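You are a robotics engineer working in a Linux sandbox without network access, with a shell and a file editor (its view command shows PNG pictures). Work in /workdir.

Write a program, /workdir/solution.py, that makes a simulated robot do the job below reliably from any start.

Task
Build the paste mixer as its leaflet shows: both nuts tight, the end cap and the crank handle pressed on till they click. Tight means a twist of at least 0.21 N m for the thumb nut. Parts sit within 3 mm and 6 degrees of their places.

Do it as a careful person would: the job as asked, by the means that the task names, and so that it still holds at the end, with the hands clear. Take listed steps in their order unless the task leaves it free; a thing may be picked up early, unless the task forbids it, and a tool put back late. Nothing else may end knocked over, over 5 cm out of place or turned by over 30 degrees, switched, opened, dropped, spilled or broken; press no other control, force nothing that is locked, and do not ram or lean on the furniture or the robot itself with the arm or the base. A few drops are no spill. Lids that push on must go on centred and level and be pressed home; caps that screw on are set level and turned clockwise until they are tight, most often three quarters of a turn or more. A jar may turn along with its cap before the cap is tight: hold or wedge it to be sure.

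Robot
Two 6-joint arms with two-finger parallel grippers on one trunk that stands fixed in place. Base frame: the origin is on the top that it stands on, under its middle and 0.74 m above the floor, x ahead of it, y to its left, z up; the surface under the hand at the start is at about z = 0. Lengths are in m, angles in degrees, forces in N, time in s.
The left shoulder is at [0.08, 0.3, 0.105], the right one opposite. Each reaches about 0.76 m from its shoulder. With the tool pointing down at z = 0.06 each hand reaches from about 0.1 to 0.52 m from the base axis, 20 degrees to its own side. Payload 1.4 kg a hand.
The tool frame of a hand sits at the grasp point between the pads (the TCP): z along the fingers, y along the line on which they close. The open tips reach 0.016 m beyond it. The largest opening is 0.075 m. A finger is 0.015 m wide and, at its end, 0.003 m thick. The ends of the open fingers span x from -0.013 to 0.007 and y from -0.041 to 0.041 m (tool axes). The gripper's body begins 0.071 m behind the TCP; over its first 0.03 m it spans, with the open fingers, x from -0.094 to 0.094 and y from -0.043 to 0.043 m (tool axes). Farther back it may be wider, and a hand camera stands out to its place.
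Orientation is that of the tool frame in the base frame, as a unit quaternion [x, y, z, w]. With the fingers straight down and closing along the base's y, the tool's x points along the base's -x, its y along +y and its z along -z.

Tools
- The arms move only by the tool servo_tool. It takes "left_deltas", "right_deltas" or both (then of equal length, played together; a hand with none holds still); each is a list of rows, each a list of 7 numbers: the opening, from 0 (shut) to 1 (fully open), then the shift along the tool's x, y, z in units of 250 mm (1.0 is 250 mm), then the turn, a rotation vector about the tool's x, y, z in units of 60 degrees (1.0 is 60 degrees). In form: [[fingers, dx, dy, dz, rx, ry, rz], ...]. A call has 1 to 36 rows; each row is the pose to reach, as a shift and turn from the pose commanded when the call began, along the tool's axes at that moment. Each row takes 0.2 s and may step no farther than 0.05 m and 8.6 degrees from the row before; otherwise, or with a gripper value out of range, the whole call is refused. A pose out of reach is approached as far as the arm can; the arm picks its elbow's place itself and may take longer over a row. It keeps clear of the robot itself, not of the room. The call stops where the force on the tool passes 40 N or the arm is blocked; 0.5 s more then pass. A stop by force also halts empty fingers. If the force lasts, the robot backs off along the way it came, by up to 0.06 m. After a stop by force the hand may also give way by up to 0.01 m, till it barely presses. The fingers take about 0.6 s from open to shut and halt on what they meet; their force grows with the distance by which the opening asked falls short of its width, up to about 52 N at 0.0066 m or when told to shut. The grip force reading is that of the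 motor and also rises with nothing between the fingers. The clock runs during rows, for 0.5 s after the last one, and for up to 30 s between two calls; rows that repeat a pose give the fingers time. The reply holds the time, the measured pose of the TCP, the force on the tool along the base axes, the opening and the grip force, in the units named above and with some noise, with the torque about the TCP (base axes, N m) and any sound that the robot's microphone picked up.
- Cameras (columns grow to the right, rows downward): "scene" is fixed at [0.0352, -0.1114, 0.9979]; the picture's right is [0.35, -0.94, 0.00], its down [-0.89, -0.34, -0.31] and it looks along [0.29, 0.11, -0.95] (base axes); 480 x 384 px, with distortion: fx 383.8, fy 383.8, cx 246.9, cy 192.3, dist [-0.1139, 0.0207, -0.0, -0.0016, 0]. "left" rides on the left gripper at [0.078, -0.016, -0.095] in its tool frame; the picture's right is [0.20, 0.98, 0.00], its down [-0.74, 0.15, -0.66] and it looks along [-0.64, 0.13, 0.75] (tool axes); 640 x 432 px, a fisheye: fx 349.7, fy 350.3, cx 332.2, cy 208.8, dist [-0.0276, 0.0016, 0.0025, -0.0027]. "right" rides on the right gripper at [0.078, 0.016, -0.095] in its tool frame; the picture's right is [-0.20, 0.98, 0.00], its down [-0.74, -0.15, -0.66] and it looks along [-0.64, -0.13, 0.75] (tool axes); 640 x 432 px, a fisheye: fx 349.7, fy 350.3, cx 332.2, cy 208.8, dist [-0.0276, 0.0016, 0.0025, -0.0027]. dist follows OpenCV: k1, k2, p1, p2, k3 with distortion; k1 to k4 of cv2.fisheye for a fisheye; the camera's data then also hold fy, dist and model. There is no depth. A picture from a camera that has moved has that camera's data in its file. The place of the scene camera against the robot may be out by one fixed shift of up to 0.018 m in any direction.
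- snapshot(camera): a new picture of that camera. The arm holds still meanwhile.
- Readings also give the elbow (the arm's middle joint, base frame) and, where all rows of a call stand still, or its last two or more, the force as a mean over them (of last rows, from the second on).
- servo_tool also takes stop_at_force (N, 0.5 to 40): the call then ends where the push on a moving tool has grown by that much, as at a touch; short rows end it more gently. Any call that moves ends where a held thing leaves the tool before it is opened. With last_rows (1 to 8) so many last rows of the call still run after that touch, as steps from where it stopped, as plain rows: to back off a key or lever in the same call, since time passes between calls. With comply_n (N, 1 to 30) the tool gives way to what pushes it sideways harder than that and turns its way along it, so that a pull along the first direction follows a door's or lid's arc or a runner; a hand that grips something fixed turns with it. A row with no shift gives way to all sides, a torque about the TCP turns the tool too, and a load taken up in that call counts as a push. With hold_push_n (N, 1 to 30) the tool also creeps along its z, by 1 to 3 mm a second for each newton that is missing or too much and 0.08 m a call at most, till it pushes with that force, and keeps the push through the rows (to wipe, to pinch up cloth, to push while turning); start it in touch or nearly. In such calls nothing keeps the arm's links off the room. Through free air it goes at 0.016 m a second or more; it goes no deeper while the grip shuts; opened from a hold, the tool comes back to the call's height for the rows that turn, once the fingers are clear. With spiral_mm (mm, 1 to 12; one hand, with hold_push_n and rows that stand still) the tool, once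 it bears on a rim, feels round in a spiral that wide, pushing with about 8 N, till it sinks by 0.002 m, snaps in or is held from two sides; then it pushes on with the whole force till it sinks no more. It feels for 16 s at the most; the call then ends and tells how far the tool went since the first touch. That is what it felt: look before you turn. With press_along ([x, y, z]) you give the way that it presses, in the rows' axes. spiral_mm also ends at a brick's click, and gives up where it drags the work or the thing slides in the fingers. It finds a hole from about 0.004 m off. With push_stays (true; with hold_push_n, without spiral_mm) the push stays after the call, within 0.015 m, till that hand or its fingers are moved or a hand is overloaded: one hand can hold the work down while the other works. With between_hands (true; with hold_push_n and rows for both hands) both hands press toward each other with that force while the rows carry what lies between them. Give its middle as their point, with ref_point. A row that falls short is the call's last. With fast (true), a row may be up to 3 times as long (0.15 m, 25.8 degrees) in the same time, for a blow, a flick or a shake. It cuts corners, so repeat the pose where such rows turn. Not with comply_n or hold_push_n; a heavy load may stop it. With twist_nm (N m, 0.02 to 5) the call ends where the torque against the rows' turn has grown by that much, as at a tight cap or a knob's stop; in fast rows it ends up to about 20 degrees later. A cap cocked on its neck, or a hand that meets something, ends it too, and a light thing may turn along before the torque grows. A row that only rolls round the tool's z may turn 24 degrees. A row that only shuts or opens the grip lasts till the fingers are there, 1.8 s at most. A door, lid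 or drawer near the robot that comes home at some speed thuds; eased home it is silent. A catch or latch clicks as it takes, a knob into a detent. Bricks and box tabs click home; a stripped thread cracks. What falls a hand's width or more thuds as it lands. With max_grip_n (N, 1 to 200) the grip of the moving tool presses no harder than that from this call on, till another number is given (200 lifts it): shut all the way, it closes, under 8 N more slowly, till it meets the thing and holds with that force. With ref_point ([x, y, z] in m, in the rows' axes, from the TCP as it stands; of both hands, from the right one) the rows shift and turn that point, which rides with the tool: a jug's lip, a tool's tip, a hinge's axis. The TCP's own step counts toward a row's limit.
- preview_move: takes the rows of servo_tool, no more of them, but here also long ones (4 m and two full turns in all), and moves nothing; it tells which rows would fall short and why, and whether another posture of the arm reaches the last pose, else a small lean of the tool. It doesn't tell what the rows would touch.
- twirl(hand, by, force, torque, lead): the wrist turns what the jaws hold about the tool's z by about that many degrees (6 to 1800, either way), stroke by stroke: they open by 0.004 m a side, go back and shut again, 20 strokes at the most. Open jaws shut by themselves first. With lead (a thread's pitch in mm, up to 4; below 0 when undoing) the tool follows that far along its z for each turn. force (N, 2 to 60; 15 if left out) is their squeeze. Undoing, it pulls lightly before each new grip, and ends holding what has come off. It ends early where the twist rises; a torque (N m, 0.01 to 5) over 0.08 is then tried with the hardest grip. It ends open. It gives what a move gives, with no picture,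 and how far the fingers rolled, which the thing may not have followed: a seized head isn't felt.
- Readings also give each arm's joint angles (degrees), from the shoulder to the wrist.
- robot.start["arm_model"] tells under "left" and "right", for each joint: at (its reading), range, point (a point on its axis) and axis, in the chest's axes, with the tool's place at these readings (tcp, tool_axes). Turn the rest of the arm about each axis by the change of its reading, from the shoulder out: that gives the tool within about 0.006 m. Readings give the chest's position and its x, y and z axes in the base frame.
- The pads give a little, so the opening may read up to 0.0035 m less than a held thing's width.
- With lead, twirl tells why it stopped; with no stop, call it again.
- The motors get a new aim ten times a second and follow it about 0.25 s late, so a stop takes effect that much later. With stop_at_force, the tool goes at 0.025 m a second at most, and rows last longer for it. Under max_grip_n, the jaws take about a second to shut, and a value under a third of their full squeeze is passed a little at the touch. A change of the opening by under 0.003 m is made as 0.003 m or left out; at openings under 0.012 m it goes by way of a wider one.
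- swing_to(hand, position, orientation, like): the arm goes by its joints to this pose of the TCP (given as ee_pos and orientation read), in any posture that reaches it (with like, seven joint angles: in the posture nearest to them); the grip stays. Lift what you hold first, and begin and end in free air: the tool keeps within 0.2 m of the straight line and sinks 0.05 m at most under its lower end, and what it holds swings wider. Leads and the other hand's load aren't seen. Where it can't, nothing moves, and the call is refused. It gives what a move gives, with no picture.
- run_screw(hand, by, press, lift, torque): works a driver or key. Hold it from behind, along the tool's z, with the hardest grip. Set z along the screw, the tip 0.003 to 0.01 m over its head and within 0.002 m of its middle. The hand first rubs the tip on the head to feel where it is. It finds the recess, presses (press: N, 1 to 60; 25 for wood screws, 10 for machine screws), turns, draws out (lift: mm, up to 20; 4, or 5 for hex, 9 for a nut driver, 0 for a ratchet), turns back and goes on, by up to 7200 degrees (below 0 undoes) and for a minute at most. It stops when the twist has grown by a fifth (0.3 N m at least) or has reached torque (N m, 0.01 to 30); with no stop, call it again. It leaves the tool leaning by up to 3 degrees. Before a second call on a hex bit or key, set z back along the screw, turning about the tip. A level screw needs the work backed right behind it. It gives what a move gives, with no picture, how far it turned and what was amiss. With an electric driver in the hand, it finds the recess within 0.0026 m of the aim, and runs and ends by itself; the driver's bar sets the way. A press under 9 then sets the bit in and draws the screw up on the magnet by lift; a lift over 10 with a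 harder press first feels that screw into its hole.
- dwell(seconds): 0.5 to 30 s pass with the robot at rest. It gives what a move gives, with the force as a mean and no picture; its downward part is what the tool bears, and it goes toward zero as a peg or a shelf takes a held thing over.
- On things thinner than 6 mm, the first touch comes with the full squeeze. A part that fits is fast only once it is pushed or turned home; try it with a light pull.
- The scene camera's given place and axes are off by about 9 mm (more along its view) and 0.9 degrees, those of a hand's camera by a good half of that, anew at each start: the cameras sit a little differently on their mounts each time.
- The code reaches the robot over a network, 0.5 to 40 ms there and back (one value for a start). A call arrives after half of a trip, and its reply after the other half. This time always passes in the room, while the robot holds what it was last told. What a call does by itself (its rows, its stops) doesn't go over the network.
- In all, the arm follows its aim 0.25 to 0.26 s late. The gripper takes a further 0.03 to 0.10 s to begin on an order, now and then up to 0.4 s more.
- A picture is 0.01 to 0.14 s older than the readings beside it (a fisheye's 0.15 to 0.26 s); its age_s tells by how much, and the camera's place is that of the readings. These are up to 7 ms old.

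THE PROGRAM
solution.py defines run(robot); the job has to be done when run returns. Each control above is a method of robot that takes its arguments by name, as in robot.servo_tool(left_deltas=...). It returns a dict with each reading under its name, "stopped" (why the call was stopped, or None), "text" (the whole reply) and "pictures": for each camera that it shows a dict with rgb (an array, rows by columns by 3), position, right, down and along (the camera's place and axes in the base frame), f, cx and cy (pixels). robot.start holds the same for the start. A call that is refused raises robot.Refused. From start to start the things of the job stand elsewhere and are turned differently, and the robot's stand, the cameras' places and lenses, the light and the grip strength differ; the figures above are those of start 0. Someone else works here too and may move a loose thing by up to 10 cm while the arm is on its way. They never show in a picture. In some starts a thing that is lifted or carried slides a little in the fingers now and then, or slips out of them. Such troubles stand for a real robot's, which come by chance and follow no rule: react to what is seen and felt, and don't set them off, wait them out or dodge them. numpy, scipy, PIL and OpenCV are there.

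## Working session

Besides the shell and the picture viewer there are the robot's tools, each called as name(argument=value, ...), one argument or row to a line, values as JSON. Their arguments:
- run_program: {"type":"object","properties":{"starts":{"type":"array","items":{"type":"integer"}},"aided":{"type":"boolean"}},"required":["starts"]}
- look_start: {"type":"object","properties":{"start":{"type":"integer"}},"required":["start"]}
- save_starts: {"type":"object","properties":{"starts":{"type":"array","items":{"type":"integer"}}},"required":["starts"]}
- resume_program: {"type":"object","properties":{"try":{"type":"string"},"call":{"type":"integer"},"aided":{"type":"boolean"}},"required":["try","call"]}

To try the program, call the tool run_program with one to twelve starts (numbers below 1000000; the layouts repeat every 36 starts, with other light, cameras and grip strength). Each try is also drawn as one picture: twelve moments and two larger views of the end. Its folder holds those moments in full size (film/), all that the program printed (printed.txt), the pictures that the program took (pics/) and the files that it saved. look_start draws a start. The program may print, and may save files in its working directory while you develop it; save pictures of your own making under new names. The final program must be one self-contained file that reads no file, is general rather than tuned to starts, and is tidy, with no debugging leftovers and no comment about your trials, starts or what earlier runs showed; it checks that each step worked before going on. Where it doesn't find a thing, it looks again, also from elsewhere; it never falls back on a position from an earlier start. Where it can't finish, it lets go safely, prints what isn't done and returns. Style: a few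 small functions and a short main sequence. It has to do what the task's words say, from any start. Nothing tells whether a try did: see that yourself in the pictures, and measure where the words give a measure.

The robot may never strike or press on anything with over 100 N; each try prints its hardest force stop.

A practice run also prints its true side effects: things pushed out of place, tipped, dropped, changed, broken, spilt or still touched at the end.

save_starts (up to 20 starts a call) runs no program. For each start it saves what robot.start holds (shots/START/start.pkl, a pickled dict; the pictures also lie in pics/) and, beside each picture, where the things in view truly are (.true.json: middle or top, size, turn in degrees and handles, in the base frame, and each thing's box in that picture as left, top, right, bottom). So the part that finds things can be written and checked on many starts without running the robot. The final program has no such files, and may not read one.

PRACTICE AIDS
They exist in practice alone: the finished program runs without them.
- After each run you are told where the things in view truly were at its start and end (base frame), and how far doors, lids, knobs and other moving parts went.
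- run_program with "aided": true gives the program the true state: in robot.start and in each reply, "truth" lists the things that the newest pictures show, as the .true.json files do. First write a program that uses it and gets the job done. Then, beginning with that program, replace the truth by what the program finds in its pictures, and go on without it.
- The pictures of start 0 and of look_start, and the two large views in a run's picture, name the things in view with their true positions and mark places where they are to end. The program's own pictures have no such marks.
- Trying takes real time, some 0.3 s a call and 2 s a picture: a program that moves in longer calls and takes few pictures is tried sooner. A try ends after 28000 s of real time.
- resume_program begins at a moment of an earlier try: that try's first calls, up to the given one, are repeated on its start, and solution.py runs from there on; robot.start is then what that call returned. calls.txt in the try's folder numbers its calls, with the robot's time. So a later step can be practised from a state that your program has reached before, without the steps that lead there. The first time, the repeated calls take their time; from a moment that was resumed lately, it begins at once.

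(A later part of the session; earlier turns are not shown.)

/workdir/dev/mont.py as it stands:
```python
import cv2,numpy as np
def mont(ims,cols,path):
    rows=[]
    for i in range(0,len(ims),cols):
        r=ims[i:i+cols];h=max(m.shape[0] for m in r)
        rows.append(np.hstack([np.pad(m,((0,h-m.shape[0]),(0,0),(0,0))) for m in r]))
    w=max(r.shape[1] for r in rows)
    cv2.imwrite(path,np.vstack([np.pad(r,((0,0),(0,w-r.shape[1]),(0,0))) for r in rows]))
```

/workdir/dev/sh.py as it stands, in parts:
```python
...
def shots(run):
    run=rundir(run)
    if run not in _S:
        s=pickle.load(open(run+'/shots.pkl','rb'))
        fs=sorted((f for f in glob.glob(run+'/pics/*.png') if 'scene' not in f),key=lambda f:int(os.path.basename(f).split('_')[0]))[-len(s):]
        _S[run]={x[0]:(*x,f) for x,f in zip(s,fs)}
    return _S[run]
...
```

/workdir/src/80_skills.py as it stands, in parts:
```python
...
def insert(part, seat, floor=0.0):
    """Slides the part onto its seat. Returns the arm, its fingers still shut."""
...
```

```bash
cd /workdir && python3 - <<'E'
import sys; sys.path.insert(0,'/workdir/dev')
from sh import *
print([c for c in shots('051_start361') if 1080<c<1175])
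E
sed -n 270,297p runs/051_start361/out.txt | cut -c1-220; tail -30 runs/051_start361/printed.txt | cut -c1-400; ls runs/051_start361 | tail -8
```

```text
[1088, 1102, 1106, 1109, 1114, 1118, 1122, 1129, 1139, 1154, 1157, 1160, 1163, 1166, 1169, 1172]
[1031] held 0.98 [ 0.3 -0.2 -0. -0.1 -0.1 -0.8] w 21.3 mixer 1.00 | err [ 1.9 2.6 -0.2] tilt 0/0 dyaw 0
[1035] jolt crank 0.44 -> 0.88
[1035] jolt crank 0.88 -> 0.90
[1035] held 0.90 [ 0.3 -0. 0.8 0.3 -4.7 0.3] w 21.3 mixer 0.85 | err [-0.8 1.2 -0.2] tilt 4/4 dyaw 0
[1035] parent 0.84 [60.8 0.3 14. 0. 0.1 -0.1] | err [0.3 0.1 1.2] tilt 0/0 dyaw -0
[1041] held 0.67 [ 0. -0. -0. 0.1 0. 0.1] w 21.3 mixer 0.71 | err [0.9 1.6 0.4] tilt 0/1 dyaw -0
[1041] parent 0.62 [60.8 0.6 14. -0. 0.1 -0.1] | err [0.3 0.3 1.2] tilt 0/0 dyaw 0
[1047] lined up [-0.3 0.2 22.4]
[1050] sunk [ 0.3 0.6 -1.2] skew [0. 0. 0.] [-3.7, -0.9, -2.2] | err [0.6 1.4 0.4] tilt 0/0 dyaw 0
[1055] FITTED crank 0.63 [ 0.6 0.4 -1.3 0.4 0.3 0. ] | err [-2.1 1. 1.3] tilt 1/5 dyaw 0
[1055] === STEP 16 cap t 1228 real 1861 cpu 75
[1055] plan cap right cost 1.8 2 tilt 20 aside 0
[1059] seen 1.00
[1062] seen 1.00
[1067] gripped cap width 16.7 off [-1.2 0.4 -1. ] | -
[1070] held 0.97 [-1. -0.2 -1.3 0.1 -0.5 -0.1] w 16.7 mixer 1.00 | -
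[1074] held 0.93 [ 0.2 -0. -0.2 -0.1 -0.2 0.1] w 16.7 mixer 0.65 | -
[1074] parent 0.80 [60.6 0.3 14. -0.1 2.2 -0.1] | err [0.3 1.1 0.1] tilt 2/2 dyaw -0
[1080] held 0.99 [ 0.2 0.1 -0.2 -0.1 -0.3 0.1] w 16.7 mixer 0.63 | -
[1080] parent 0.79 [60.7 0.3 13.9 -0.1 2.2 -0. ] | err [0.5 1.1 0.1] tilt 2/2 dyaw 0
[1082] lined up [ 0.2 0.4 13. ]
[1084] sunk [ 2.6 -0.6 2.1] skew [ 0. -0. 0.] [2.8, 1.2, 5.9] | -
[1088] FITTED cap 0.97 [ 2. 0.4 2.6 -0.9 -0.4 0.2] | -
[1088] press the cap right cost 1.2 tilt 20
[1096] !! servo_tool None [('heard', 'snap')]
[1097] press 3 [-0.2 0.3 -0.7] [-3.6, -2.0, -0.7] [(0.148, -94.0, 2)]
[1102] FITTED cap 0.99 [ 1.9 0.5 2.9 -0.7 -0.3 0.2] | -
[1102] === STEP 17 handle t 1273 real 1925 cpu 77
Setback: the small gear cannot reach its place in this grip
Setback: the small gear cannot reach its place in this grip
Setback: the handle is nowhere to be seen
Setback: the handle is nowhere to be seen
Setback: the handle is nowhere to be seen
Setback: the handle is nowhere to be seen
Setback: the handle is nowhere to be seen
Setback: the handle is nowhere to be seen
Setback: the handle is nowhere to be seen
Setback: the handle is nowhere to be seen
Setback: the handle is nowhere to be seen
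Setback: the handle is nowhere to be seen
Not done: the handle and all that follows it.
film
film.png
out.txt
pics
plays.pkl
printed.txt
shots.pkl
solution.py
```

```bash
cd /workdir && python3 dev/sh.py 051_start361 3 330 1122 1129 1139 1154 1157 1160 && cat runs/051_start361/calls.txt | sed -n '1128,1156p' | cut -c1-200
```

```text
1128 1300.0 s dwell
1129 1300.0 s snapshot
1130 1300.9 s servo_tool
1131 1301.6 s servo_tool
1132 1302.4 s servo_tool
1133 1303.5 s servo_tool
1134 1304.7 s servo_tool
1135 1305.8 s servo_tool
1136 1306.6 s servo_tool
1137 1308.1 s servo_tool
1138 1309.2 s dwell
1139 1309.2 s snapshot
1140 1311.6 s servo_tool
1141 1313.0 s servo_tool
1142 1313.7 s servo_tool
1143 1314.5 s servo_tool
1144 1315.3 s servo_tool
1145 1316.0 s servo_tool
1146 1316.8 s servo_tool
1147 1317.7 s servo_tool
1148 1319.1 s servo_tool
1149 1320.2 s servo_tool
1150 1321.0 s servo_tool
1151 1322.5 s servo_tool
1152 1323.5 s servo_tool
1153 1324.5 s dwell
1154 1324.5 s snapshot
1155 1325.8 s servo_tool
1156 1326.8 s dwell
```

View /workdir/view/m.png

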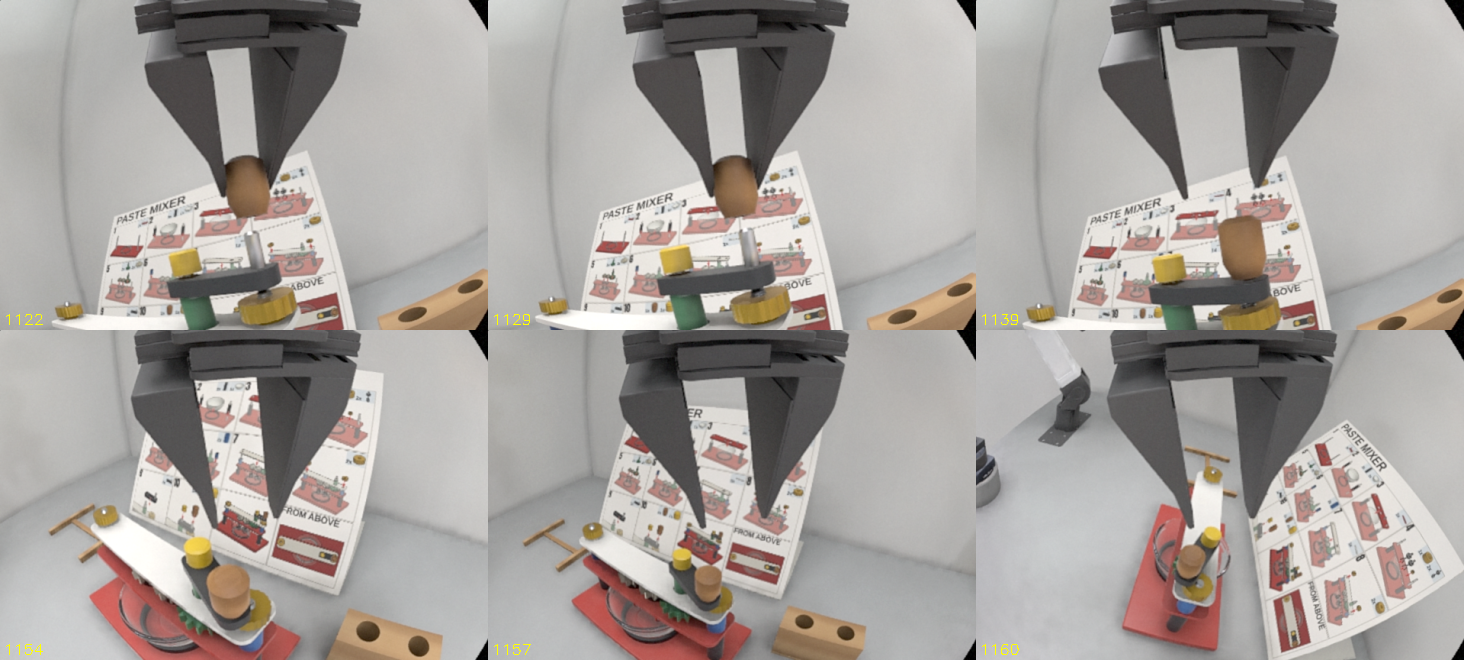

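```bash
cd /workdir && cat src/90_main.py src/65_plan.py
```

```text
# ---------------------------------------------------------------- the job

def steps(world):
    """The leaflet: each part, how it goes on, and where."""
    base, deck, drive, crank = (world.all(name)[0] for name in ("base", "deck", "drive gear", "crank"))
    for x in (-POST, POST):
        yield "long sleeve", fit, Seat(base, x, 16, 115)
    ring = Seat(base, 0, 16, 10)
    yield "bowl", fit_bowl, ring
    yield "deck", fit, Seat(base, 0, 72, 59, ways=1)
    yield "bush", fit, Seat(deck, PIN, 6, 20)
    for x, phase in ((-BEARING, 0), (BEARING, 15)):
        yield "beater", fit, Seat(deck, x, -50, 56, ways=12, phase=phase)
    yield "drive gear", fit, Seat(deck, PIN, 14, 12, ways=4)
    for beater in sorted(world.all("beater"), key=lambda body: norm(body.centre - drive.centre)):
        yield "small gear", fit, Seat(beater, 0, 64, 18.5, ways=4)
    for x in (-POST, POST):
        yield "short sleeve", fit, Seat(base, x, 78, 53)
    yield "cover", fit, Seat(base, 0, 108, 47, ways=1)
    for x in (-POST, POST):
        yield "nut", screw_on, Seat(base, x, 113, 18)
    drive.recast(max(drive.pose @ spin(np.arange(4) * np.pi / 2), key=lambda T: T[:3, 0] @ base.pose[:3, 0]))
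    yield "crank", fit_crank, Seat(drive, 0, 49, 20, ways=1)
    yield "cap", press_on, Seat(drive, 0, 59, 10)
    pin = Seat(crank, THROW, 10, 20)
    yield "handle", press_on, pin
    yield "handle", level_crank, pin
    yield "bowl", centre_bowl, ring


def free_hands(world):
    """Puts down what a hand still holds, or looks for it if it has fallen."""
    for arm in world.arms:
        part = arm.load
        if part and arm.empty:
            arm.load = None
            part.attach(world)
            find(part)
        elif part:
            put_aside(arm, part)
            find(part)
        elif not arm.opening:
            arm.glide(opening=44 * MM)


def persist(action, *arguments, tries=10):
    """Does something, afresh after each setback. Tells whether it got done."""
    for _ in range(tries):
        try:
            action(*arguments)
            return True
        except Setback as trouble:
            print("Setback:", trouble)
            note("SETBACK", trouble)  #DEV
    return False


def install(world, name, skill, seat):
    """One step of the leaflet, with the nearest loose part of its kind."""
    free_hands(world)
    if not seat.part:
        loose = [body for body in world.all(name) if not body.fitted]
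        seat.part = min(loose, key=lambda body: (not body.known, norm(body.centre - seat.pose[:3, 3])))
    if not seat.part.known:
        find(seat.part)
    skill(seat.part, seat)


def withdraw(world):
    free_hands(world)
    for arm in world.arms:
        arm.park()


def assemble(world):
    """Returns what is left undone, if anything."""
    first = resume(world)  #DEV
    if first < 0 and not any(persist(survey, world, stray, tries=1) for stray in (0, 8, 8)):
        return "everything"
    for k, (name, skill, seat) in enumerate(steps(world)):
        if k < first: continue  #DEV
        checkpoint(world, k, name)  #DEV
        if not persist(install, world, name, skill, seat):
            return "the %s and all that follows it" % name
    return None


def new_world(robot):
    """The robot and the parts, all still to be found. The side wall counts as near till it has been seen."""
    world = World()
    for side in ("left", "right"):
        add_obstacle(world, FOOT, Arm(world, robot, side).root)
    add_obstacle(world, TRUNK)
    world.wall = add_obstacle(world, WALL, pose([0.3, 0.42, 0]) @ spin(np.pi / 2))
    for name, solids in SHAPES.items():
        for _ in range(1 + (name in PAIRS)):
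            Body(world, name, solids)
    return world


def run(robot):
    world = new_world(robot)
    undone = assemble(world)
    persist(withdraw, world)
    print("Not done: %s." % undone if undone else "The paste mixer is built.")
# ---------------------------------------------------------------- choosing grips

TIPS = np.array([[7.3, 0, 15.7], [-3.8, 0, 15.7], [-16, 0, 2]]) * MM
GRIPS = {"long sleeve": (20, 41), "short sleeve": (20, 17), "bush": (18, 8.4), "drive gear": (18, 33),
         "small gear": (20, 19.2), "nut": (29.5, 10.5), "cap": (18, 9.7), "beater": (13, 74), "handle": (29, 20),
         "crank": (22, 8.4), "deck": (54, 1), "cover": (44, 1), "bowl": (17, 47.5)}
ENDWAYS = {"beater": (57, 11.7), "handle": (15, -1)}
CRANK_PIN = np.array([THROW, 0, 22]) * MM


def pointing(place, azimuth, tilt):
    """Hand poses with the pads at a place; the fingers lean from straight down toward the azimuth."""
    return pose(place, turn(2, azimuth) @ turn(1, -tilt) @ np.diag([-1.0, 1, -1])) @ pose(-PAD)


def grips(part, T):
    """Ways to hold the part where it rests at T, as hand poses in the part's frame."""
    width, height = np.array(GRIPS[part.name]) * MM
    tilts = np.radians(np.arange(-40, 61, 5) + RANDOM.uniform(-5, 5))[:, None]
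    around = np.radians(np.arange(0, 360, 15) + RANDOM.uniform(0, 15))
    if lies(T):
        spot = T @ pose(CRANK_PIN if part.name == "crank" else height * UP)
        rolls = spot @ spin(np.radians([0, -20, 20])) @ inv(spot)
        hands = rolls[:, None, None] @ pointing(spot[:3, 3], heading(T[:3, 2]) + np.array([0, np.pi]), tilts)
    elif part.name == "bowl":
        rims = T @ spin(around) @ pose([0, 55.5 * MM, height], turn(0, -16 * DEG))
        hands = rims[:, None, None] @ pointing(0 * UP, np.array([0, np.pi]), tilts[6:15:2]) @ pose([6 * MM, 0, 11 * MM])
    elif part.name in ("deck", "cover"):
        places = [[x * MM, 0, height + z * MM] for x in range(-45, 46, 15) for z in (0, 6)]
        hands = T @ pointing(np.array(places)[:, None, None], np.array([0, np.pi]), tilts[2:19:2])
    elif part.name == "crank":
        places = [[x * MM, 0, height] for x in (4, 4, 14, 14)] + len(around) * [CRANK_PIN]
        hands = T @ pointing(np.array(places), np.r_[0, np.pi, 0, np.pi, around], tilts[2:19:2])
    else:
        hands = pointing(moved(T, height * UP)[0], around, tilts[2::2])
    hands = hands.reshape(-1, 4, 4)
    pad = moved(hands, PAD)[:, 0, 2]
    tip = moved(hands, TIPS)[..., 2].min(1)
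    roll = np.abs(hands[:, 2, 1]) * lies(T)
    lowest = moved(T, part.points)[:, 2].min()
    floor = lowest * (lowest > 13 * MM and part.name not in FRAMEWORK)
    held = inv(T) @ rise(np.maximum(pad - 7.2 * MM, floor + 1.2 * MM + roll * (width / 2 + 7 * MM)) - tip) @ hands
    if lies(T):
        balls = hand_balls(width)
        held = held[(part.solids[0].gap(moved(held, balls[:, :3])) > balls[:, 3] - MM).all(1)]
    if part.name in ENDWAYS:
        z, out = np.array(ENDWAYS[part.name]) * MM
        hands = pose([0, out, z], turn(0, -np.pi / 2)) @ pointing(0 * UP, np.array([0, np.pi]), 0)
        held = np.vstack([held, *(spin(around)[:, None] @ hands)])
    return held


def poorness(part, T, held):
    """How ill each grip suits fitting the part: askew, far from its middle, or with no sight of the mixer."""
    place, sight = moved(held, PAD)[:, 0], held[:, 2, :3] @ [-0.64, 0, 0.75]
    cost = (np.arccos(-held[:, 2, 2].clip(-1, 1)) / (45 * DEG)) ** 2 + 6 * np.maximum(sight + 0.3, 0)
    if lies(T):
        cost += 10 * np.abs((T @ held)[:, 2, 1]) + 10 * np.abs(held[:, 2, 1])
    if part.name in ("deck", "cover"):
        cost += (place[:, 0] / (35 * MM)) ** 2 + place[:, 2] / (8 * MM)
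    if part.name == "crank":
        cost += (place[:, 0] / (14 * MM)) ** 2
    return cost


def strain(arm, T, lifts):
    """How awkward it is for the arm to hold the hand at each pose and at the given heights above it."""
    q = arm.reading_for(rise(np.array(lifts))[:, None] @ T)
    spare = slack(q).min(0)
    cost = 0.5 * np.exp(-spare / (8 * DEG)) + ((q[0, :, 4:] / np.radians([60, 150])) ** 2).sum(1)
    return np.where(spare > DEG, cost + 8 * (spare < 4 * DEG) + np.exp(-fold(q).min(0) / (10 * MM)), np.inf)


def crowding(arm, T, width, ignore):
    """How close the hand comes to other things on its way down to each pose."""
    gap = arm.room(rise(np.array([3, 18, 38]) * MM)[:, None] @ T, width, (arm.other.hand, *arm.other.fingers, *ignore), False)
    cost = 3 * np.exp(-gap / (3.5 * MM)).sum(0) + 8 * (gap.min(0) < 2.5 * MM)
    for blocked in arm.blocked if len(T) else []:
        cost += 8 * np.exp(-np.sum((to_twist(inv(blocked) @ T) / spread(50, 25)) ** 2, 1))
    return np.where(gap.min(0) > -3 * MM, cost, np.inf)


def best_carry(arm, part, T, goals, lift, held=None, aside=0.0):
    """The cheapest way for an arm to take the part from T to one of the goals: cost, grip and goal."""
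    width, best = GRIPS[part.name][0] * MM, (np.inf, None, None)
    if held is None:
        held = grips(part, T)
        hands = T @ held @ pose([0, aside, 0])
        cost = poorness(part, T, held) + strain(arm, hands, [0, 40 * MM])
        cost[np.abs(aside * hands[:, 2, 1]) > 3 * MM] = np.inf
        good = np.argsort(cost)[:min(np.isfinite(cost).sum(), 200)]
        held, cost = held[good], cost[good] + crowding(arm, hands[good], width + 11 * MM + 2 * abs(aside), [part])
    else:
        held, cost = held[None], np.zeros(1)
    hands = (goals[:, None] @ held).reshape(-1, 4, 4)
    cost = np.tile(cost, len(goals)) + strain(arm, hands, [-10 * MM, lift + 10 * MM + part.sway])
    order = np.argsort(cost)[:min((cost < 60).sum(), 900)]
    while len(order) and cost[order[0]] + 5 < best[0]:
        batch, order = order[:60], order[60:]
        total = cost[batch] + crowding(arm, hands[batch], width + 7 * MM, [part])
        if total.min() < best[0]:
            goal, grip = divmod(batch[total.argmin()], len(held))
            best = total.min(), held[grip], goals[goal]
    return best


def resting_places(part, rests, count):
    """Poses for the part on bare table, well clear of everything else."""
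    world = part.world
    free = cv2.distanceTransform(np.uint8(world.bare & ~taken(world, [part])), cv2.DIST_L2, 5) * CELL
    cells = np.argwhere((free > 35 * MM) & (np.abs(MAP_X[:, None] - 0.32) < 0.18) & (np.abs(MAP_Y - 0.05) < 0.5))
    cells = cells[RANDOM.integers(len(cells), size=10 * count)]
    places = pose(np.c_[MAP_X[cells[:, 0]], MAP_Y[cells[:, 1]], 0 * cells[:, 0]], turn(2, RANDOM.uniform(0, 7, len(cells))))
    places = places @ np.array(rests)[RANDOM.integers(len(rests), size=len(places))]
    cells = np.int32((moved(places, part.points)[..., :2] - [MAP_X[0], MAP_Y[0]]) / CELL)
    return places[free[cells[..., 0], cells[..., 1]].min(1) > 22 * MM][:count]


def plan_carry(part, goals, lift):
    """Arm and grip for the next carry, how far aside the hand comes down, and the stop on the table if one is needed."""
    arms, T = part.world.arms, part.pose
    plans = [(*best_carry(arm, part, T, goals, lift)[:2], None, arm, 0.0) for arm in arms]
    rests = part.rests[:2] if lies(T) else part.rests[:1] if T[2, 2] > 0 else part.rests[1:2]
    for k, stop in enumerate(resting_places(part, rests, 200)):
        if min(plan[0] for plan in plans) < 5 + k / 6:
            break
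        aside = RANDOM.uniform(-1, 1) * min(32 - GRIPS[part.name][0] / 2, 24) * MM * (k > 10) * (k % 2)
        stops = stop @ spin(np.arange(8 if part.name in ROUND and not (lies(stop) and lies(T)) else 1) * np.pi / 4)
        first = min(((*best_carry(arm, part, T, stops, 30 * MM, None, aside), arm) for arm in arms), key=lambda plan: plan[0])
        if np.isfinite(first[0]):
            second = min(best_carry(arm, part, stop, goals, lift)[0] for arm in arms)
            plans.append((0.4 * first[0] + min(second, 30) + 2 + abs(aside) / (12 * MM), *first[1:], aside))
    cost, held, stop, arm, aside = min(plans, key=lambda plan: plan[0])
    note("plan", part.name, arm.side, "cost %.1f" % cost, "" if stop is None else "stop", len(plans), "tilt", None if held is None else round(np.arccos(-held[2, 2]) / DEG), "aside %.0f" % (aside / MM))  #DEV
    if not np.isfinite(cost):
        find(part)
        raise Setback("no grip reaches the " + part.name)
    return arm, held, aside, stop


def cheapest(world, hands, cost, task):
    """The arm and the hand pose that do a task at the least cost."""
    costs = np.array([cost(arm) for arm in world.arms])
    side, index = np.unravel_index(costs.argmin(), costs.shape)
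    note(task, world.arms[side].side, "cost %.1f" % costs.min(), "tilt", round(np.arccos(-hands[index, 2, 2]) / DEG))  #DEV
    if not np.isfinite(costs.min()):
        raise Setback("no hand can " + task)
    return world.arms[side], hands[index]


def plan_nudge(bowl, seat):
    """The arm and the hand pose with which the back of the shut fingers has best pushed the bowl to its seat."""
    rims = seat.pose @ spin(np.radians(np.arange(0, 360, 6))) @ pose([0, 60.3 * MM, 44 * MM])
    hands = rims[:, None, None] @ pointing(0 * UP, np.array([0, np.pi]), np.radians(np.arange(-20, 41, 15))[:, None])
    hands = hands[unit((rims - seat.pose)[:, :2, 3]) @ unit((bowl.pose - seat.pose)[:2, 3]) > 0.3].reshape(-1, 4, 4)
    aslant = norm(unit(moved(inv(seat.pose) @ hands, PAD)[:, 0, :2]) - unit(seat.offset(bowl)[:2]), axis=1)
    cost = lambda arm: strain(arm, hands, [0, 30 * MM]) + crowding(arm, hands, 0, [bowl]) + 10 * aslant**2
    return cheapest(bowl.world, hands, cost, "shift the bowl")


def plan_stroke(nut, seat):
    """The arm and the hand poses, about the upright nut, of the best clockwise stroke."""
    plans = []
    for arm in nut.world.arms:
        for tilt in range(0, 51, 5):
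            held = pointing(11.5 * MM * UP, np.radians(np.arange(360, -360, -10)), tilt * DEG)
            hands = seat.pose @ held
            awkward, close = strain(arm, hands, [0, 35 * MM]), crowding(arm, rise(-3 * MM) @ hands, 44 * MM, [nut])
            awkward[1:][np.abs(np.diff(arm.reading_for(hands)[:, 5])) > 1] = np.inf
            for count in range(5, 22, 2):
                cost = sliding_window_view(awkward, count).mean(1) + sliding_window_view(close, count).max(1) / 3
                plans.append((cost.min() + (tilt / 30) ** 2 + 50 / count, arm, held[cost.argmin():][:count:2]))
    cost, arm, held = min(plans, key=lambda plan: plan[0])
    note("stroke", arm.side, "cost %.1f" % cost, "tilt", round(np.arccos(-held[0, 2, 2]) / DEG), "degrees", 20 * len(held) - 20)  #DEV
    if not np.isfinite(cost):
        raise Setback("no hand can turn the nut")
    return arm, held


def plan_press(part):
    """The arm and the hand pose that best set the shut fingertips on top of the part."""
    top = moved(part.pose, part.size[2] * UP)[0]
    if part.name == "handle":
        top -= 4 * MM * part.parent.pose[:3, 0]
    hands = pointing(top, np.radians(np.arange(0, 360, 15)), np.radians(np.arange(10, 51, 5))[:, None]).reshape(-1, 4, 4)
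    hands[:, :3, 3] += top - moved(hands, TIPS[0])[:, 0]
    bend = lambda arm: np.array([norm(lead_for(q, 25 * UP)[3:]) for q in arm.reading_for(hands)]) / (6 * DEG)
    cost = lambda arm: strain(arm, hands, [-15 * MM, 25 * MM]) + crowding(arm, hands, 30 * MM, [part]) + bend(arm) ** 2
    return cheapest(part.world, hands, cost, "press the " + part.name)


def plan_pull(handle):
    """The arm and the hand pose that best grip the fitted handle, across the crank."""
    azimuths = heading(handle.parent.pose[:3, 0]) + np.radians(np.add.outer([0, 180], np.arange(-45, 46, 15))).ravel()
    hands = pointing(moved(handle.pose, 22 * MM * UP)[0], azimuths, np.radians(np.arange(-20, 61, 5))[:, None]).reshape(-1, 4, 4)
    askew = (hands[:, :3, 1] @ handle.parent.pose[:3, 0]) ** 2 + poorness(handle, handle.pose, inv(handle.pose) @ hands)
    cost = lambda arm: strain(arm, hands, [0, 40 * MM]) + crowding(arm, hands, 36 * MM, [handle]) + askew
    return cheapest(handle.world, hands, cost, "pull the handle")
```

```bash
cd /workdir && cat src/40_belief.py && sed -n 150,199p src/50_vision.py && cat src/35_kit.py
```

```text
# ---------------------------------------------------------------- what is believed about the scene

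class Frame:
    """A pose on a parent frame, whose error is a part of the filter's state."""

    def __init__(self, parent, local, sigma):
        self.world, self.parent, self.local = parent.world, parent, local
        self.index = self.world.enrol(self, sigma)

    @property
    def pose(self):
        return self.parent.pose @ self.local

    def motion(self):
        """How the filter's state moves this frame, as a twist in the base frame."""
        J = self.parent.motion()
        J[:, self.index] += adjoint(self.pose)
        return J

    def correct(self, error):
        self.local = self.local @ from_twist(error)

    def against(self, other):
        """How the filter's state moves this frame against another, in its own axes."""
        return adjoint(inv(self.pose)) @ (self.motion() - other.motion())

    def doubt(self, other):
        H = self.against(other)
        return H @ self.world.P @ H.T

    def attach(self, parent):
        H, P = self.against(parent), self.world.P
        self.parent, self.local = parent, inv(parent.pose) @ self.pose
        P[self.index] = H @ P
        P[:, self.index] = P @ H.T

    def recast(self, T):
        """Names another pose of the same rigid thing as the frame."""
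        A, P = adjoint(inv(T) @ self.pose), self.world.P
        self.local = inv(self.parent.pose) @ T
        P[self.index] = A @ P[self.index]
        P[:, self.index] = P[:, self.index] @ A.T

    def loosen(self, sigma, axes=None, keep=1.0):
        """Adds doubt, given along and about the axes of a pose (its own by default)."""
        P, A = self.world.P, np.eye(6) if axes is None else adjoint(inv(self.pose) @ axes)
        P[self.index] *= keep
        P[:, self.index] *= keep
        P[self.index, self.index] += A * sigma**2 @ A.T

    def put(self, parent, T, sigma, axes=None):
        self.parent, self.local = parent, inv(parent.pose) @ T
        self.loosen(sigma, axes, keep=0.0)

    def tie(self, other, T, sigma, axes=None):
        """Takes in that this frame is at the pose T, which moves with the other frame."""
        axes = self.pose if axes is None else axes
        error = to_twist(inv(axes) @ T @ inv(self.pose) @ axes)
        self.world.update(adjoint(inv(axes) @ self.pose) @ self.against(other), np.diag(sigma**-2), error / sigma**2)


class Joints(Frame):
    """The arm's chain: each joint has an unknown offset and sags by an unknown amount."""

    def __init__(self, parent):
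        super().__init__(parent, np.eye(4), np.r_[np.radians([0.6, 0.7, 0.9, 2, 2, 2.5]), 0, 0.04, 0.05, 0.15, 0.2, 0])
        self.errors, self.reading = np.zeros((2, 6)), np.zeros(6)

    def bend(self, q):
        return self.errors[0] + self.errors[1] * levers(q)

    def correct(self, error):
        self.errors = self.errors + error.reshape(2, 6)
        points, axes, self.local = chain(self.reading + self.bend(self.reading))
        twists = np.c_[np.cross(points, axes), axes].T
        self.twists = np.c_[twists, twists * levers(self.reading)]

    def motion(self):
        J = self.parent.motion()
        J[:, self.index] += adjoint(self.parent.pose) @ self.twists
        return J


class Body(Frame):
    """A frame with a shape. The ends of a long one sway when it is carried."""

    def __init__(self, parent, name, solids, known=False):
        super().__init__(parent, np.eye(4), np.zeros(6))
        self.name, self.solids, self.known = name, solids, known
        self.fitted = self.trusted = self.handled = False
        low, high = np.min([s.low for s in solids], 0), np.max([s.high for s in solids], 0)
        self.middle, self.size = (low + high) / 2, high - low
        self.sway = 0.06 * max(self.size[0] - 0.1, 0)
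        self.world.bodies.append(self)

    @property
    def centre(self):
        return moved(self.pose, self.middle)[0]

    @property
    def points(self):
        points = np.vstack([solid.points for solid in self.solids])
        return points[::len(points) // 150 + 1]

    @property
    def rests(self):
        return RESTS[self.name] + FALLS.get(self.name, []) * self.handled


class World:
    """The base frame, and the Kalman filter over the errors of all frames in it."""

    pose, clicks, area, bare, wall = np.eye(4), 0, True, True, None

    def __init__(self):
        self.world, self.P, self.frames, self.bodies, self.arms = self, np.zeros((0, 0)), [], [], []

    def enrol(self, frame, sigma):
        index = slice(len(self.P), len(self.P) + len(sigma))
        self.P = np.pad(self.P, (0, len(sigma)))
        self.P[index, index] = np.diag(sigma**2)
        self.frames.append(frame)
        return index

    def motion(self):
        return np.zeros((6, len(self.P)))

    def update(self, H, information, pull):
        PH = self.P @ H.T
        gain = PH @ inv(np.eye(len(H)) + information @ H @ PH)
        self.P -= gain @ information @ PH.T
        self.P = (self.P + self.P.T) / 2
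        for frame in self.frames:
            frame.correct(gain[frame.index] @ pull)

    def all(self, name):
        return [body for body in self.bodies if body.name == name]

    def nearest_arm(self, place):
        return self.arms[int(place[1] < 0)]

    @property
    def framework(self):
        return [body for body in self.bodies if body.name in FRAMEWORK and body.fitted]

    def now(self):
        """Returns to the arms' present readings after older pictures have been gone through."""
        for arm in self.arms:
            arm.assume(arm.reading, arm.width)

    def saved(self):
        return self.P.copy(), [dict(vars(frame)) for frame in self.frames]

    def restore(self, saved):
        self.P = saved[0].copy()
        for frame, state in zip(self.frames, saved[1]):
            vars(frame).update(state)


class Rig:
    """Where an arm's hand, fingers and camera truly are, given its readings."""

    WANDER = spread(0.5, 0.18)

    def __init__(self, world, side):
        self.world, self.side, self.sign = world, side, 1 if side == "left" else -1
        self.root = pose([0.06, 0.3 * self.sign, 0.105])
        self.foot = Frame(world, self.root, spread([8, 3, 2.5], [0.25, 0.9, 0.1]))
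        self.joints = Joints(self.foot)
        self.hand = Body(self.joints, "hand", PALM, known=True)
        self.hand.loosen(self.WANDER)
        self.camera = Frame(self.hand, MOUNT[side], spread([3, 3.5, 5], 0.4))
        self.fingers = [Body(self.hand, "finger", finger(side), known=True) for side in (1, -1)]
        world.arms.append(self)

    def assume(self, reading, width):
        keep = np.exp(-norm(reading - self.joints.reading) / (60 * DEG))
        self.joints.reading = reading
        self.joints.correct(np.zeros(12))
        self.hand.local = from_twist(keep * to_twist(self.hand.local))
        self.hand.loosen(self.WANDER * np.sqrt(1 - keep**2), keep=keep)
        for body, side in zip(self.fingers, (1, -1)):
            body.local = pose([0, side * width / 2, 0])

    def pose_at(self, q):
        return self.foot.pose @ forward(q + self.joints.bend(q)) @ self.hand.local

    def reading_for(self, T):
        q = inverse(inv(self.foot.pose) @ T @ inv(self.hand.local))
        return q - self.joints.bend(q - self.joints.errors[0])
    """Whether the eye sees each point, and the paint of what lies behind it."""
    (front, depth), paint = np.full((2, len(points)), np.inf), np.tile(GREY, (len(points), 1))
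    rays = unit(points - eye)
    for body in world.bodies:
        if body.known and body not in ignore:
            to_body = inv(body.pose)
            origin = moved(to_body, eye)[0]
            toward = (body.middle - origin) @ to_body[:3, :3]
            near = np.flatnonzero(toward @ toward - np.maximum(rays @ toward, 0) ** 2 < body.size @ body.size / 4)
            for solid in body.solids if len(near) else []:
                hit = solid.hit(origin, moved(to_body, points[near]))
                front[near], first = np.minimum(front[near], hit), hit < depth[near]
                if solid.paint:
                    depth[near[first]], paint[near[first]] = hit[first], solid.paint
    return (1 - front) * norm(points - eye, axis=1) < 4 * MM, paint


def match(view, body, least=0.5):
    """Corrects the belief by how the view shows the body. Returns the outline's matched share and its length."""
    outline = Outline(view, body)
    share = outline.fit(body.doubt(view.arm.camera)) / FAINT.get(body.name, 1)
    if share > least:
        trust = 0.02 if body.name == "bowl" else 1
        body.world.update(body.against(view.arm.camera), trust * outline.information, trust * outline.pull)
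    return share, outline.length


def pooled(matches):
    """The matched share of several outlines together."""
    share, length = np.reshape(matches, (-1, 2)).T
    return share @ length / (length.sum() + 1)


def track(view, bodies, jolts, axes=None, enough=0.5):
    """Matches bodies where frames may have had jolts; these are believed only if they halve a large misfit."""
    world = view.arm.world
    before = world.saved()
    calm = pooled([match(view, body) for body in bodies])
    best = calm, world.saved()
    for _ in range(2 * (calm < enough)):
        world.restore(before)
        for scale in (1, 0.25):
            for frame, jolt in jolts.items():
                frame.loosen(scale * jolt, axes)
            share = pooled([match(view, body, 0.35) for body in bodies])
        if min(share, 1) > max(best[0], (1 + calm) / 2):
            note("  jolt", bodies[0].name, "%.2f -> %.2f" % (best[0], share))  #DEV
            best = share, world.saved()
    world.restore(best[1])
    return best[0]
# ---------------------------------------------------------------- the kit and the hand, in mm

POST, PIN, BEARING, THROW = 104.0, 61.0, 18.4, 43.5


def pale(paint, z, *loops):
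    """Only the top of a pale solid stands out against the table."""
    return [Solid(paint, [z[1] - 0.1, z[1]], *loops), Solid(GREY, [z[0], z[1] - 0.1], *loops)]


def hole(paint, z, diameter):
    return Solid(tuple(c // 3 for c in paint), [z - 0.05, z + 0.05], disc(diameter))


def tube(paint, z, diameter, bore):
    return [Solid(paint, z, disc(diameter)), hole(paint, z[1], bore)]


ENDS = disc(11.3, POST), disc(11.3, -POST)
CRANK = np.vstack([rounded(66, 22, 10, 21)[:9], rounded(66, 22, 5, 21)[6:18], rounded(66, 22, 10, 21)[27:]])
SHAPES = {
    "base": [Solid(RED, [4, 16], rounded(250, 128, 1)), Solid(BLACK, [16, 23], disc(91.6), disc(80.8))]
    + [lathe(GLOSS, [16, 112, 113, 131], [10, 10, 8, 8], x) for x in (POST, -POST)],
    "deck": [Solid(RED, [0, 6], rounded(234, 54, 10), *ENDS, disc(24, BEARING), disc(24, -BEARING)),
             Solid(GLOSS, [6, 26], disc(8, PIN))],
    "cover": pale(WHITE, [0, 5], rounded(234, 44, 10), *ENDS, disc(19.3, PIN)),
    "stand": [Solid(WOOD, [0, 62], box(110, 38))],
    "leaflet": [Solid(WHITE, [4, 7], box(420, 10)), Solid(PAPER, [7, 265], box(420, 2), shift=[[0, 0], [-3, 146]]),
                Solid(GLOSS, [0, 265], box(416, 192), scale=[[1, 1], [1, 0.02]], shift=[[0, 0], [96, 149]])],
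    "bowl": [Glass(SHADE, [47.8, 48], disc(112.8), disc(106.4)), lathe(GLOSS, [0, 7, 18, 32, 46], [52, 78, 96, 108, 112])],
    "drive gear": [Solid(GREEN, [0, 10], cog(16, [(-3.2, 2), (0, 1.75), (2.5, 0.65)])), Solid(GREEN, [10, 49], disc(18)),
                   Solid(GREY, [49, 59], box(10, 10)), Solid(GLOSS, [59, 69], disc(7))],
    "long sleeve": tube(BLACK, [0, 56], 20, 11.2),
    "crank": [Solid(BLACK, [0, 10], CRANK, box(10.7, 10.7)), Solid(GLOSS, [10, 30], disc(8, THROW))],
    "short sleeve": tube(BLUE, [0, 30], 20, 11.2),
    "beater": [Solid(BLACK, [56, 64], disc(30)), Solid(BLACK, [50, 56], disc(22.6)), Solid(GLOSS, [64, 83], box(8, 8)),
               lathe(GLOSS, [0, 4, 22, 27, 50], [12, 20, 20, 5, 5])],
    "small gear": pale(IVORY, [0, 10], cog(12, [(-3.3, 2.2), (0, 1.75), (2.5, 0.7)]))
    + pale(IVORY, [10, 19], disc(19.7), box(8.8, 8.8)),
    "nut": tube(BRASS, [4, 14], 29.5, 8) + [Solid(GLOSS, [0, 4], disc(16)), hole(BRASS, 0, 8)],
    "handle": [lathe(WOOD, [0, 8, 27, 30], [14, 21.4, 22, 15])],
    "cap": [lathe(YELLOW, [0, 12.5, 14], [18, 18, 15]), hole(YELLOW, 0, 8)],
    "bush": [Solid(BRASS, [7.9, 8], disc(18), disc(9)), Solid(BRONZE, [0, 7.9], disc(18))],
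}
WALL = [Solid(GLOSS, [0, 900], box(200, 1600, 100))]
TRUNK = [lathe(GLOSS, [0, 60, 61, 600], [120, 120, 76, 76])]
FOOT = [Solid(GLOSS, [-105, -85], box(76, 204)), Solid(GLOSS, [-85, 45], disc(80))]
FINGER = np.array([[-66, -76, 8, 3.6, 22], [-48, -59.1, 8.2, 2.75, 19], [-30, -45.3, 8.1, 1.9, 12.6],
                   [-13, -29.8, 8, 0.9, 6.4], [2, -16.2, 7.4, 0, 5.1], [14.5, -5.1, 7.6, 0, 2.6], [15.7, -3.8, 7.3, 0, 2.2]])
PALM = [Solid(GLOSS, [-100, -66], rounded(104, 90, 10, -42)), Solid(GLOSS, [-200, -100], disc(70, -44))]


def finger(side):
    """FINGER lists, by z in the tool frame, the back and front edges, the inner face and the thickness."""
    return [Solid(paint, z, box(20, 20) + [10, 10 * side], scale=[(front - back) / 20, thick / 20], shift=[back, side * face])
            for paint, (z, back, front, face, thick) in ((BLACK, FINGER[1:].T), (GLOSS, FINGER[:2].T))]


def lying(middle, height, tilt=90):
    return pose([0, 0, height * MM], turn(1, tilt * DEG)) @ rise(-middle * MM)


FRAMEWORK = ("base", "deck", "cover")
PAIRS = ("long sleeve", "short sleeve", "beater", "small gear", "nut")
ROUND = ("bowl", "long sleeve", "short sleeve", "beater", "nut", "handle", "cap", "bush")
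GEARS = ("drive gear", "small gear")
SQUARES = {"drive gear": (Solid(GREY, [49, 59], box(10, 10)), 4), "small gear": (Solid(GREY, [18.9, 19], box(8.8, 8.8)), 3),
           "beater": (Solid(GREY, [64, 83], box(8, 8)), 6)}
FAINT = {"small gear": 0.75, "bowl": 0.75, "bush": 0.84}
RESTS = {name: [pose()] for name in SHAPES} | {
    "deck": [pose(), rise(12 * MM)], "cover": [pose(), rise(12 * MM)], "crank": [pose([-21 * MM, 0, 0])],
    "beater": [lying(58, 15, 83)], "handle": [lying(15, 11)], "long sleeve": [pose(), lying(28, 10)],
    "short sleeve": [pose(), lying(15, 10)], "cap": [pose(), lying(7, 9)], "drive gear": [pose(), lying(10, 24.6, 111)]}
FALLS = {"nut": [lying(9, 14.7), lying(14, 0, 180)], "cap": [lying(14, 0, 180)], "bush": [lying(4, 9)], "handle": [pose()],
         "crank": [pose(np.array([-21, 5 * side, 11]) * MM, turn(0, side * np.pi / 2)) for side in (1, -1)]}
```

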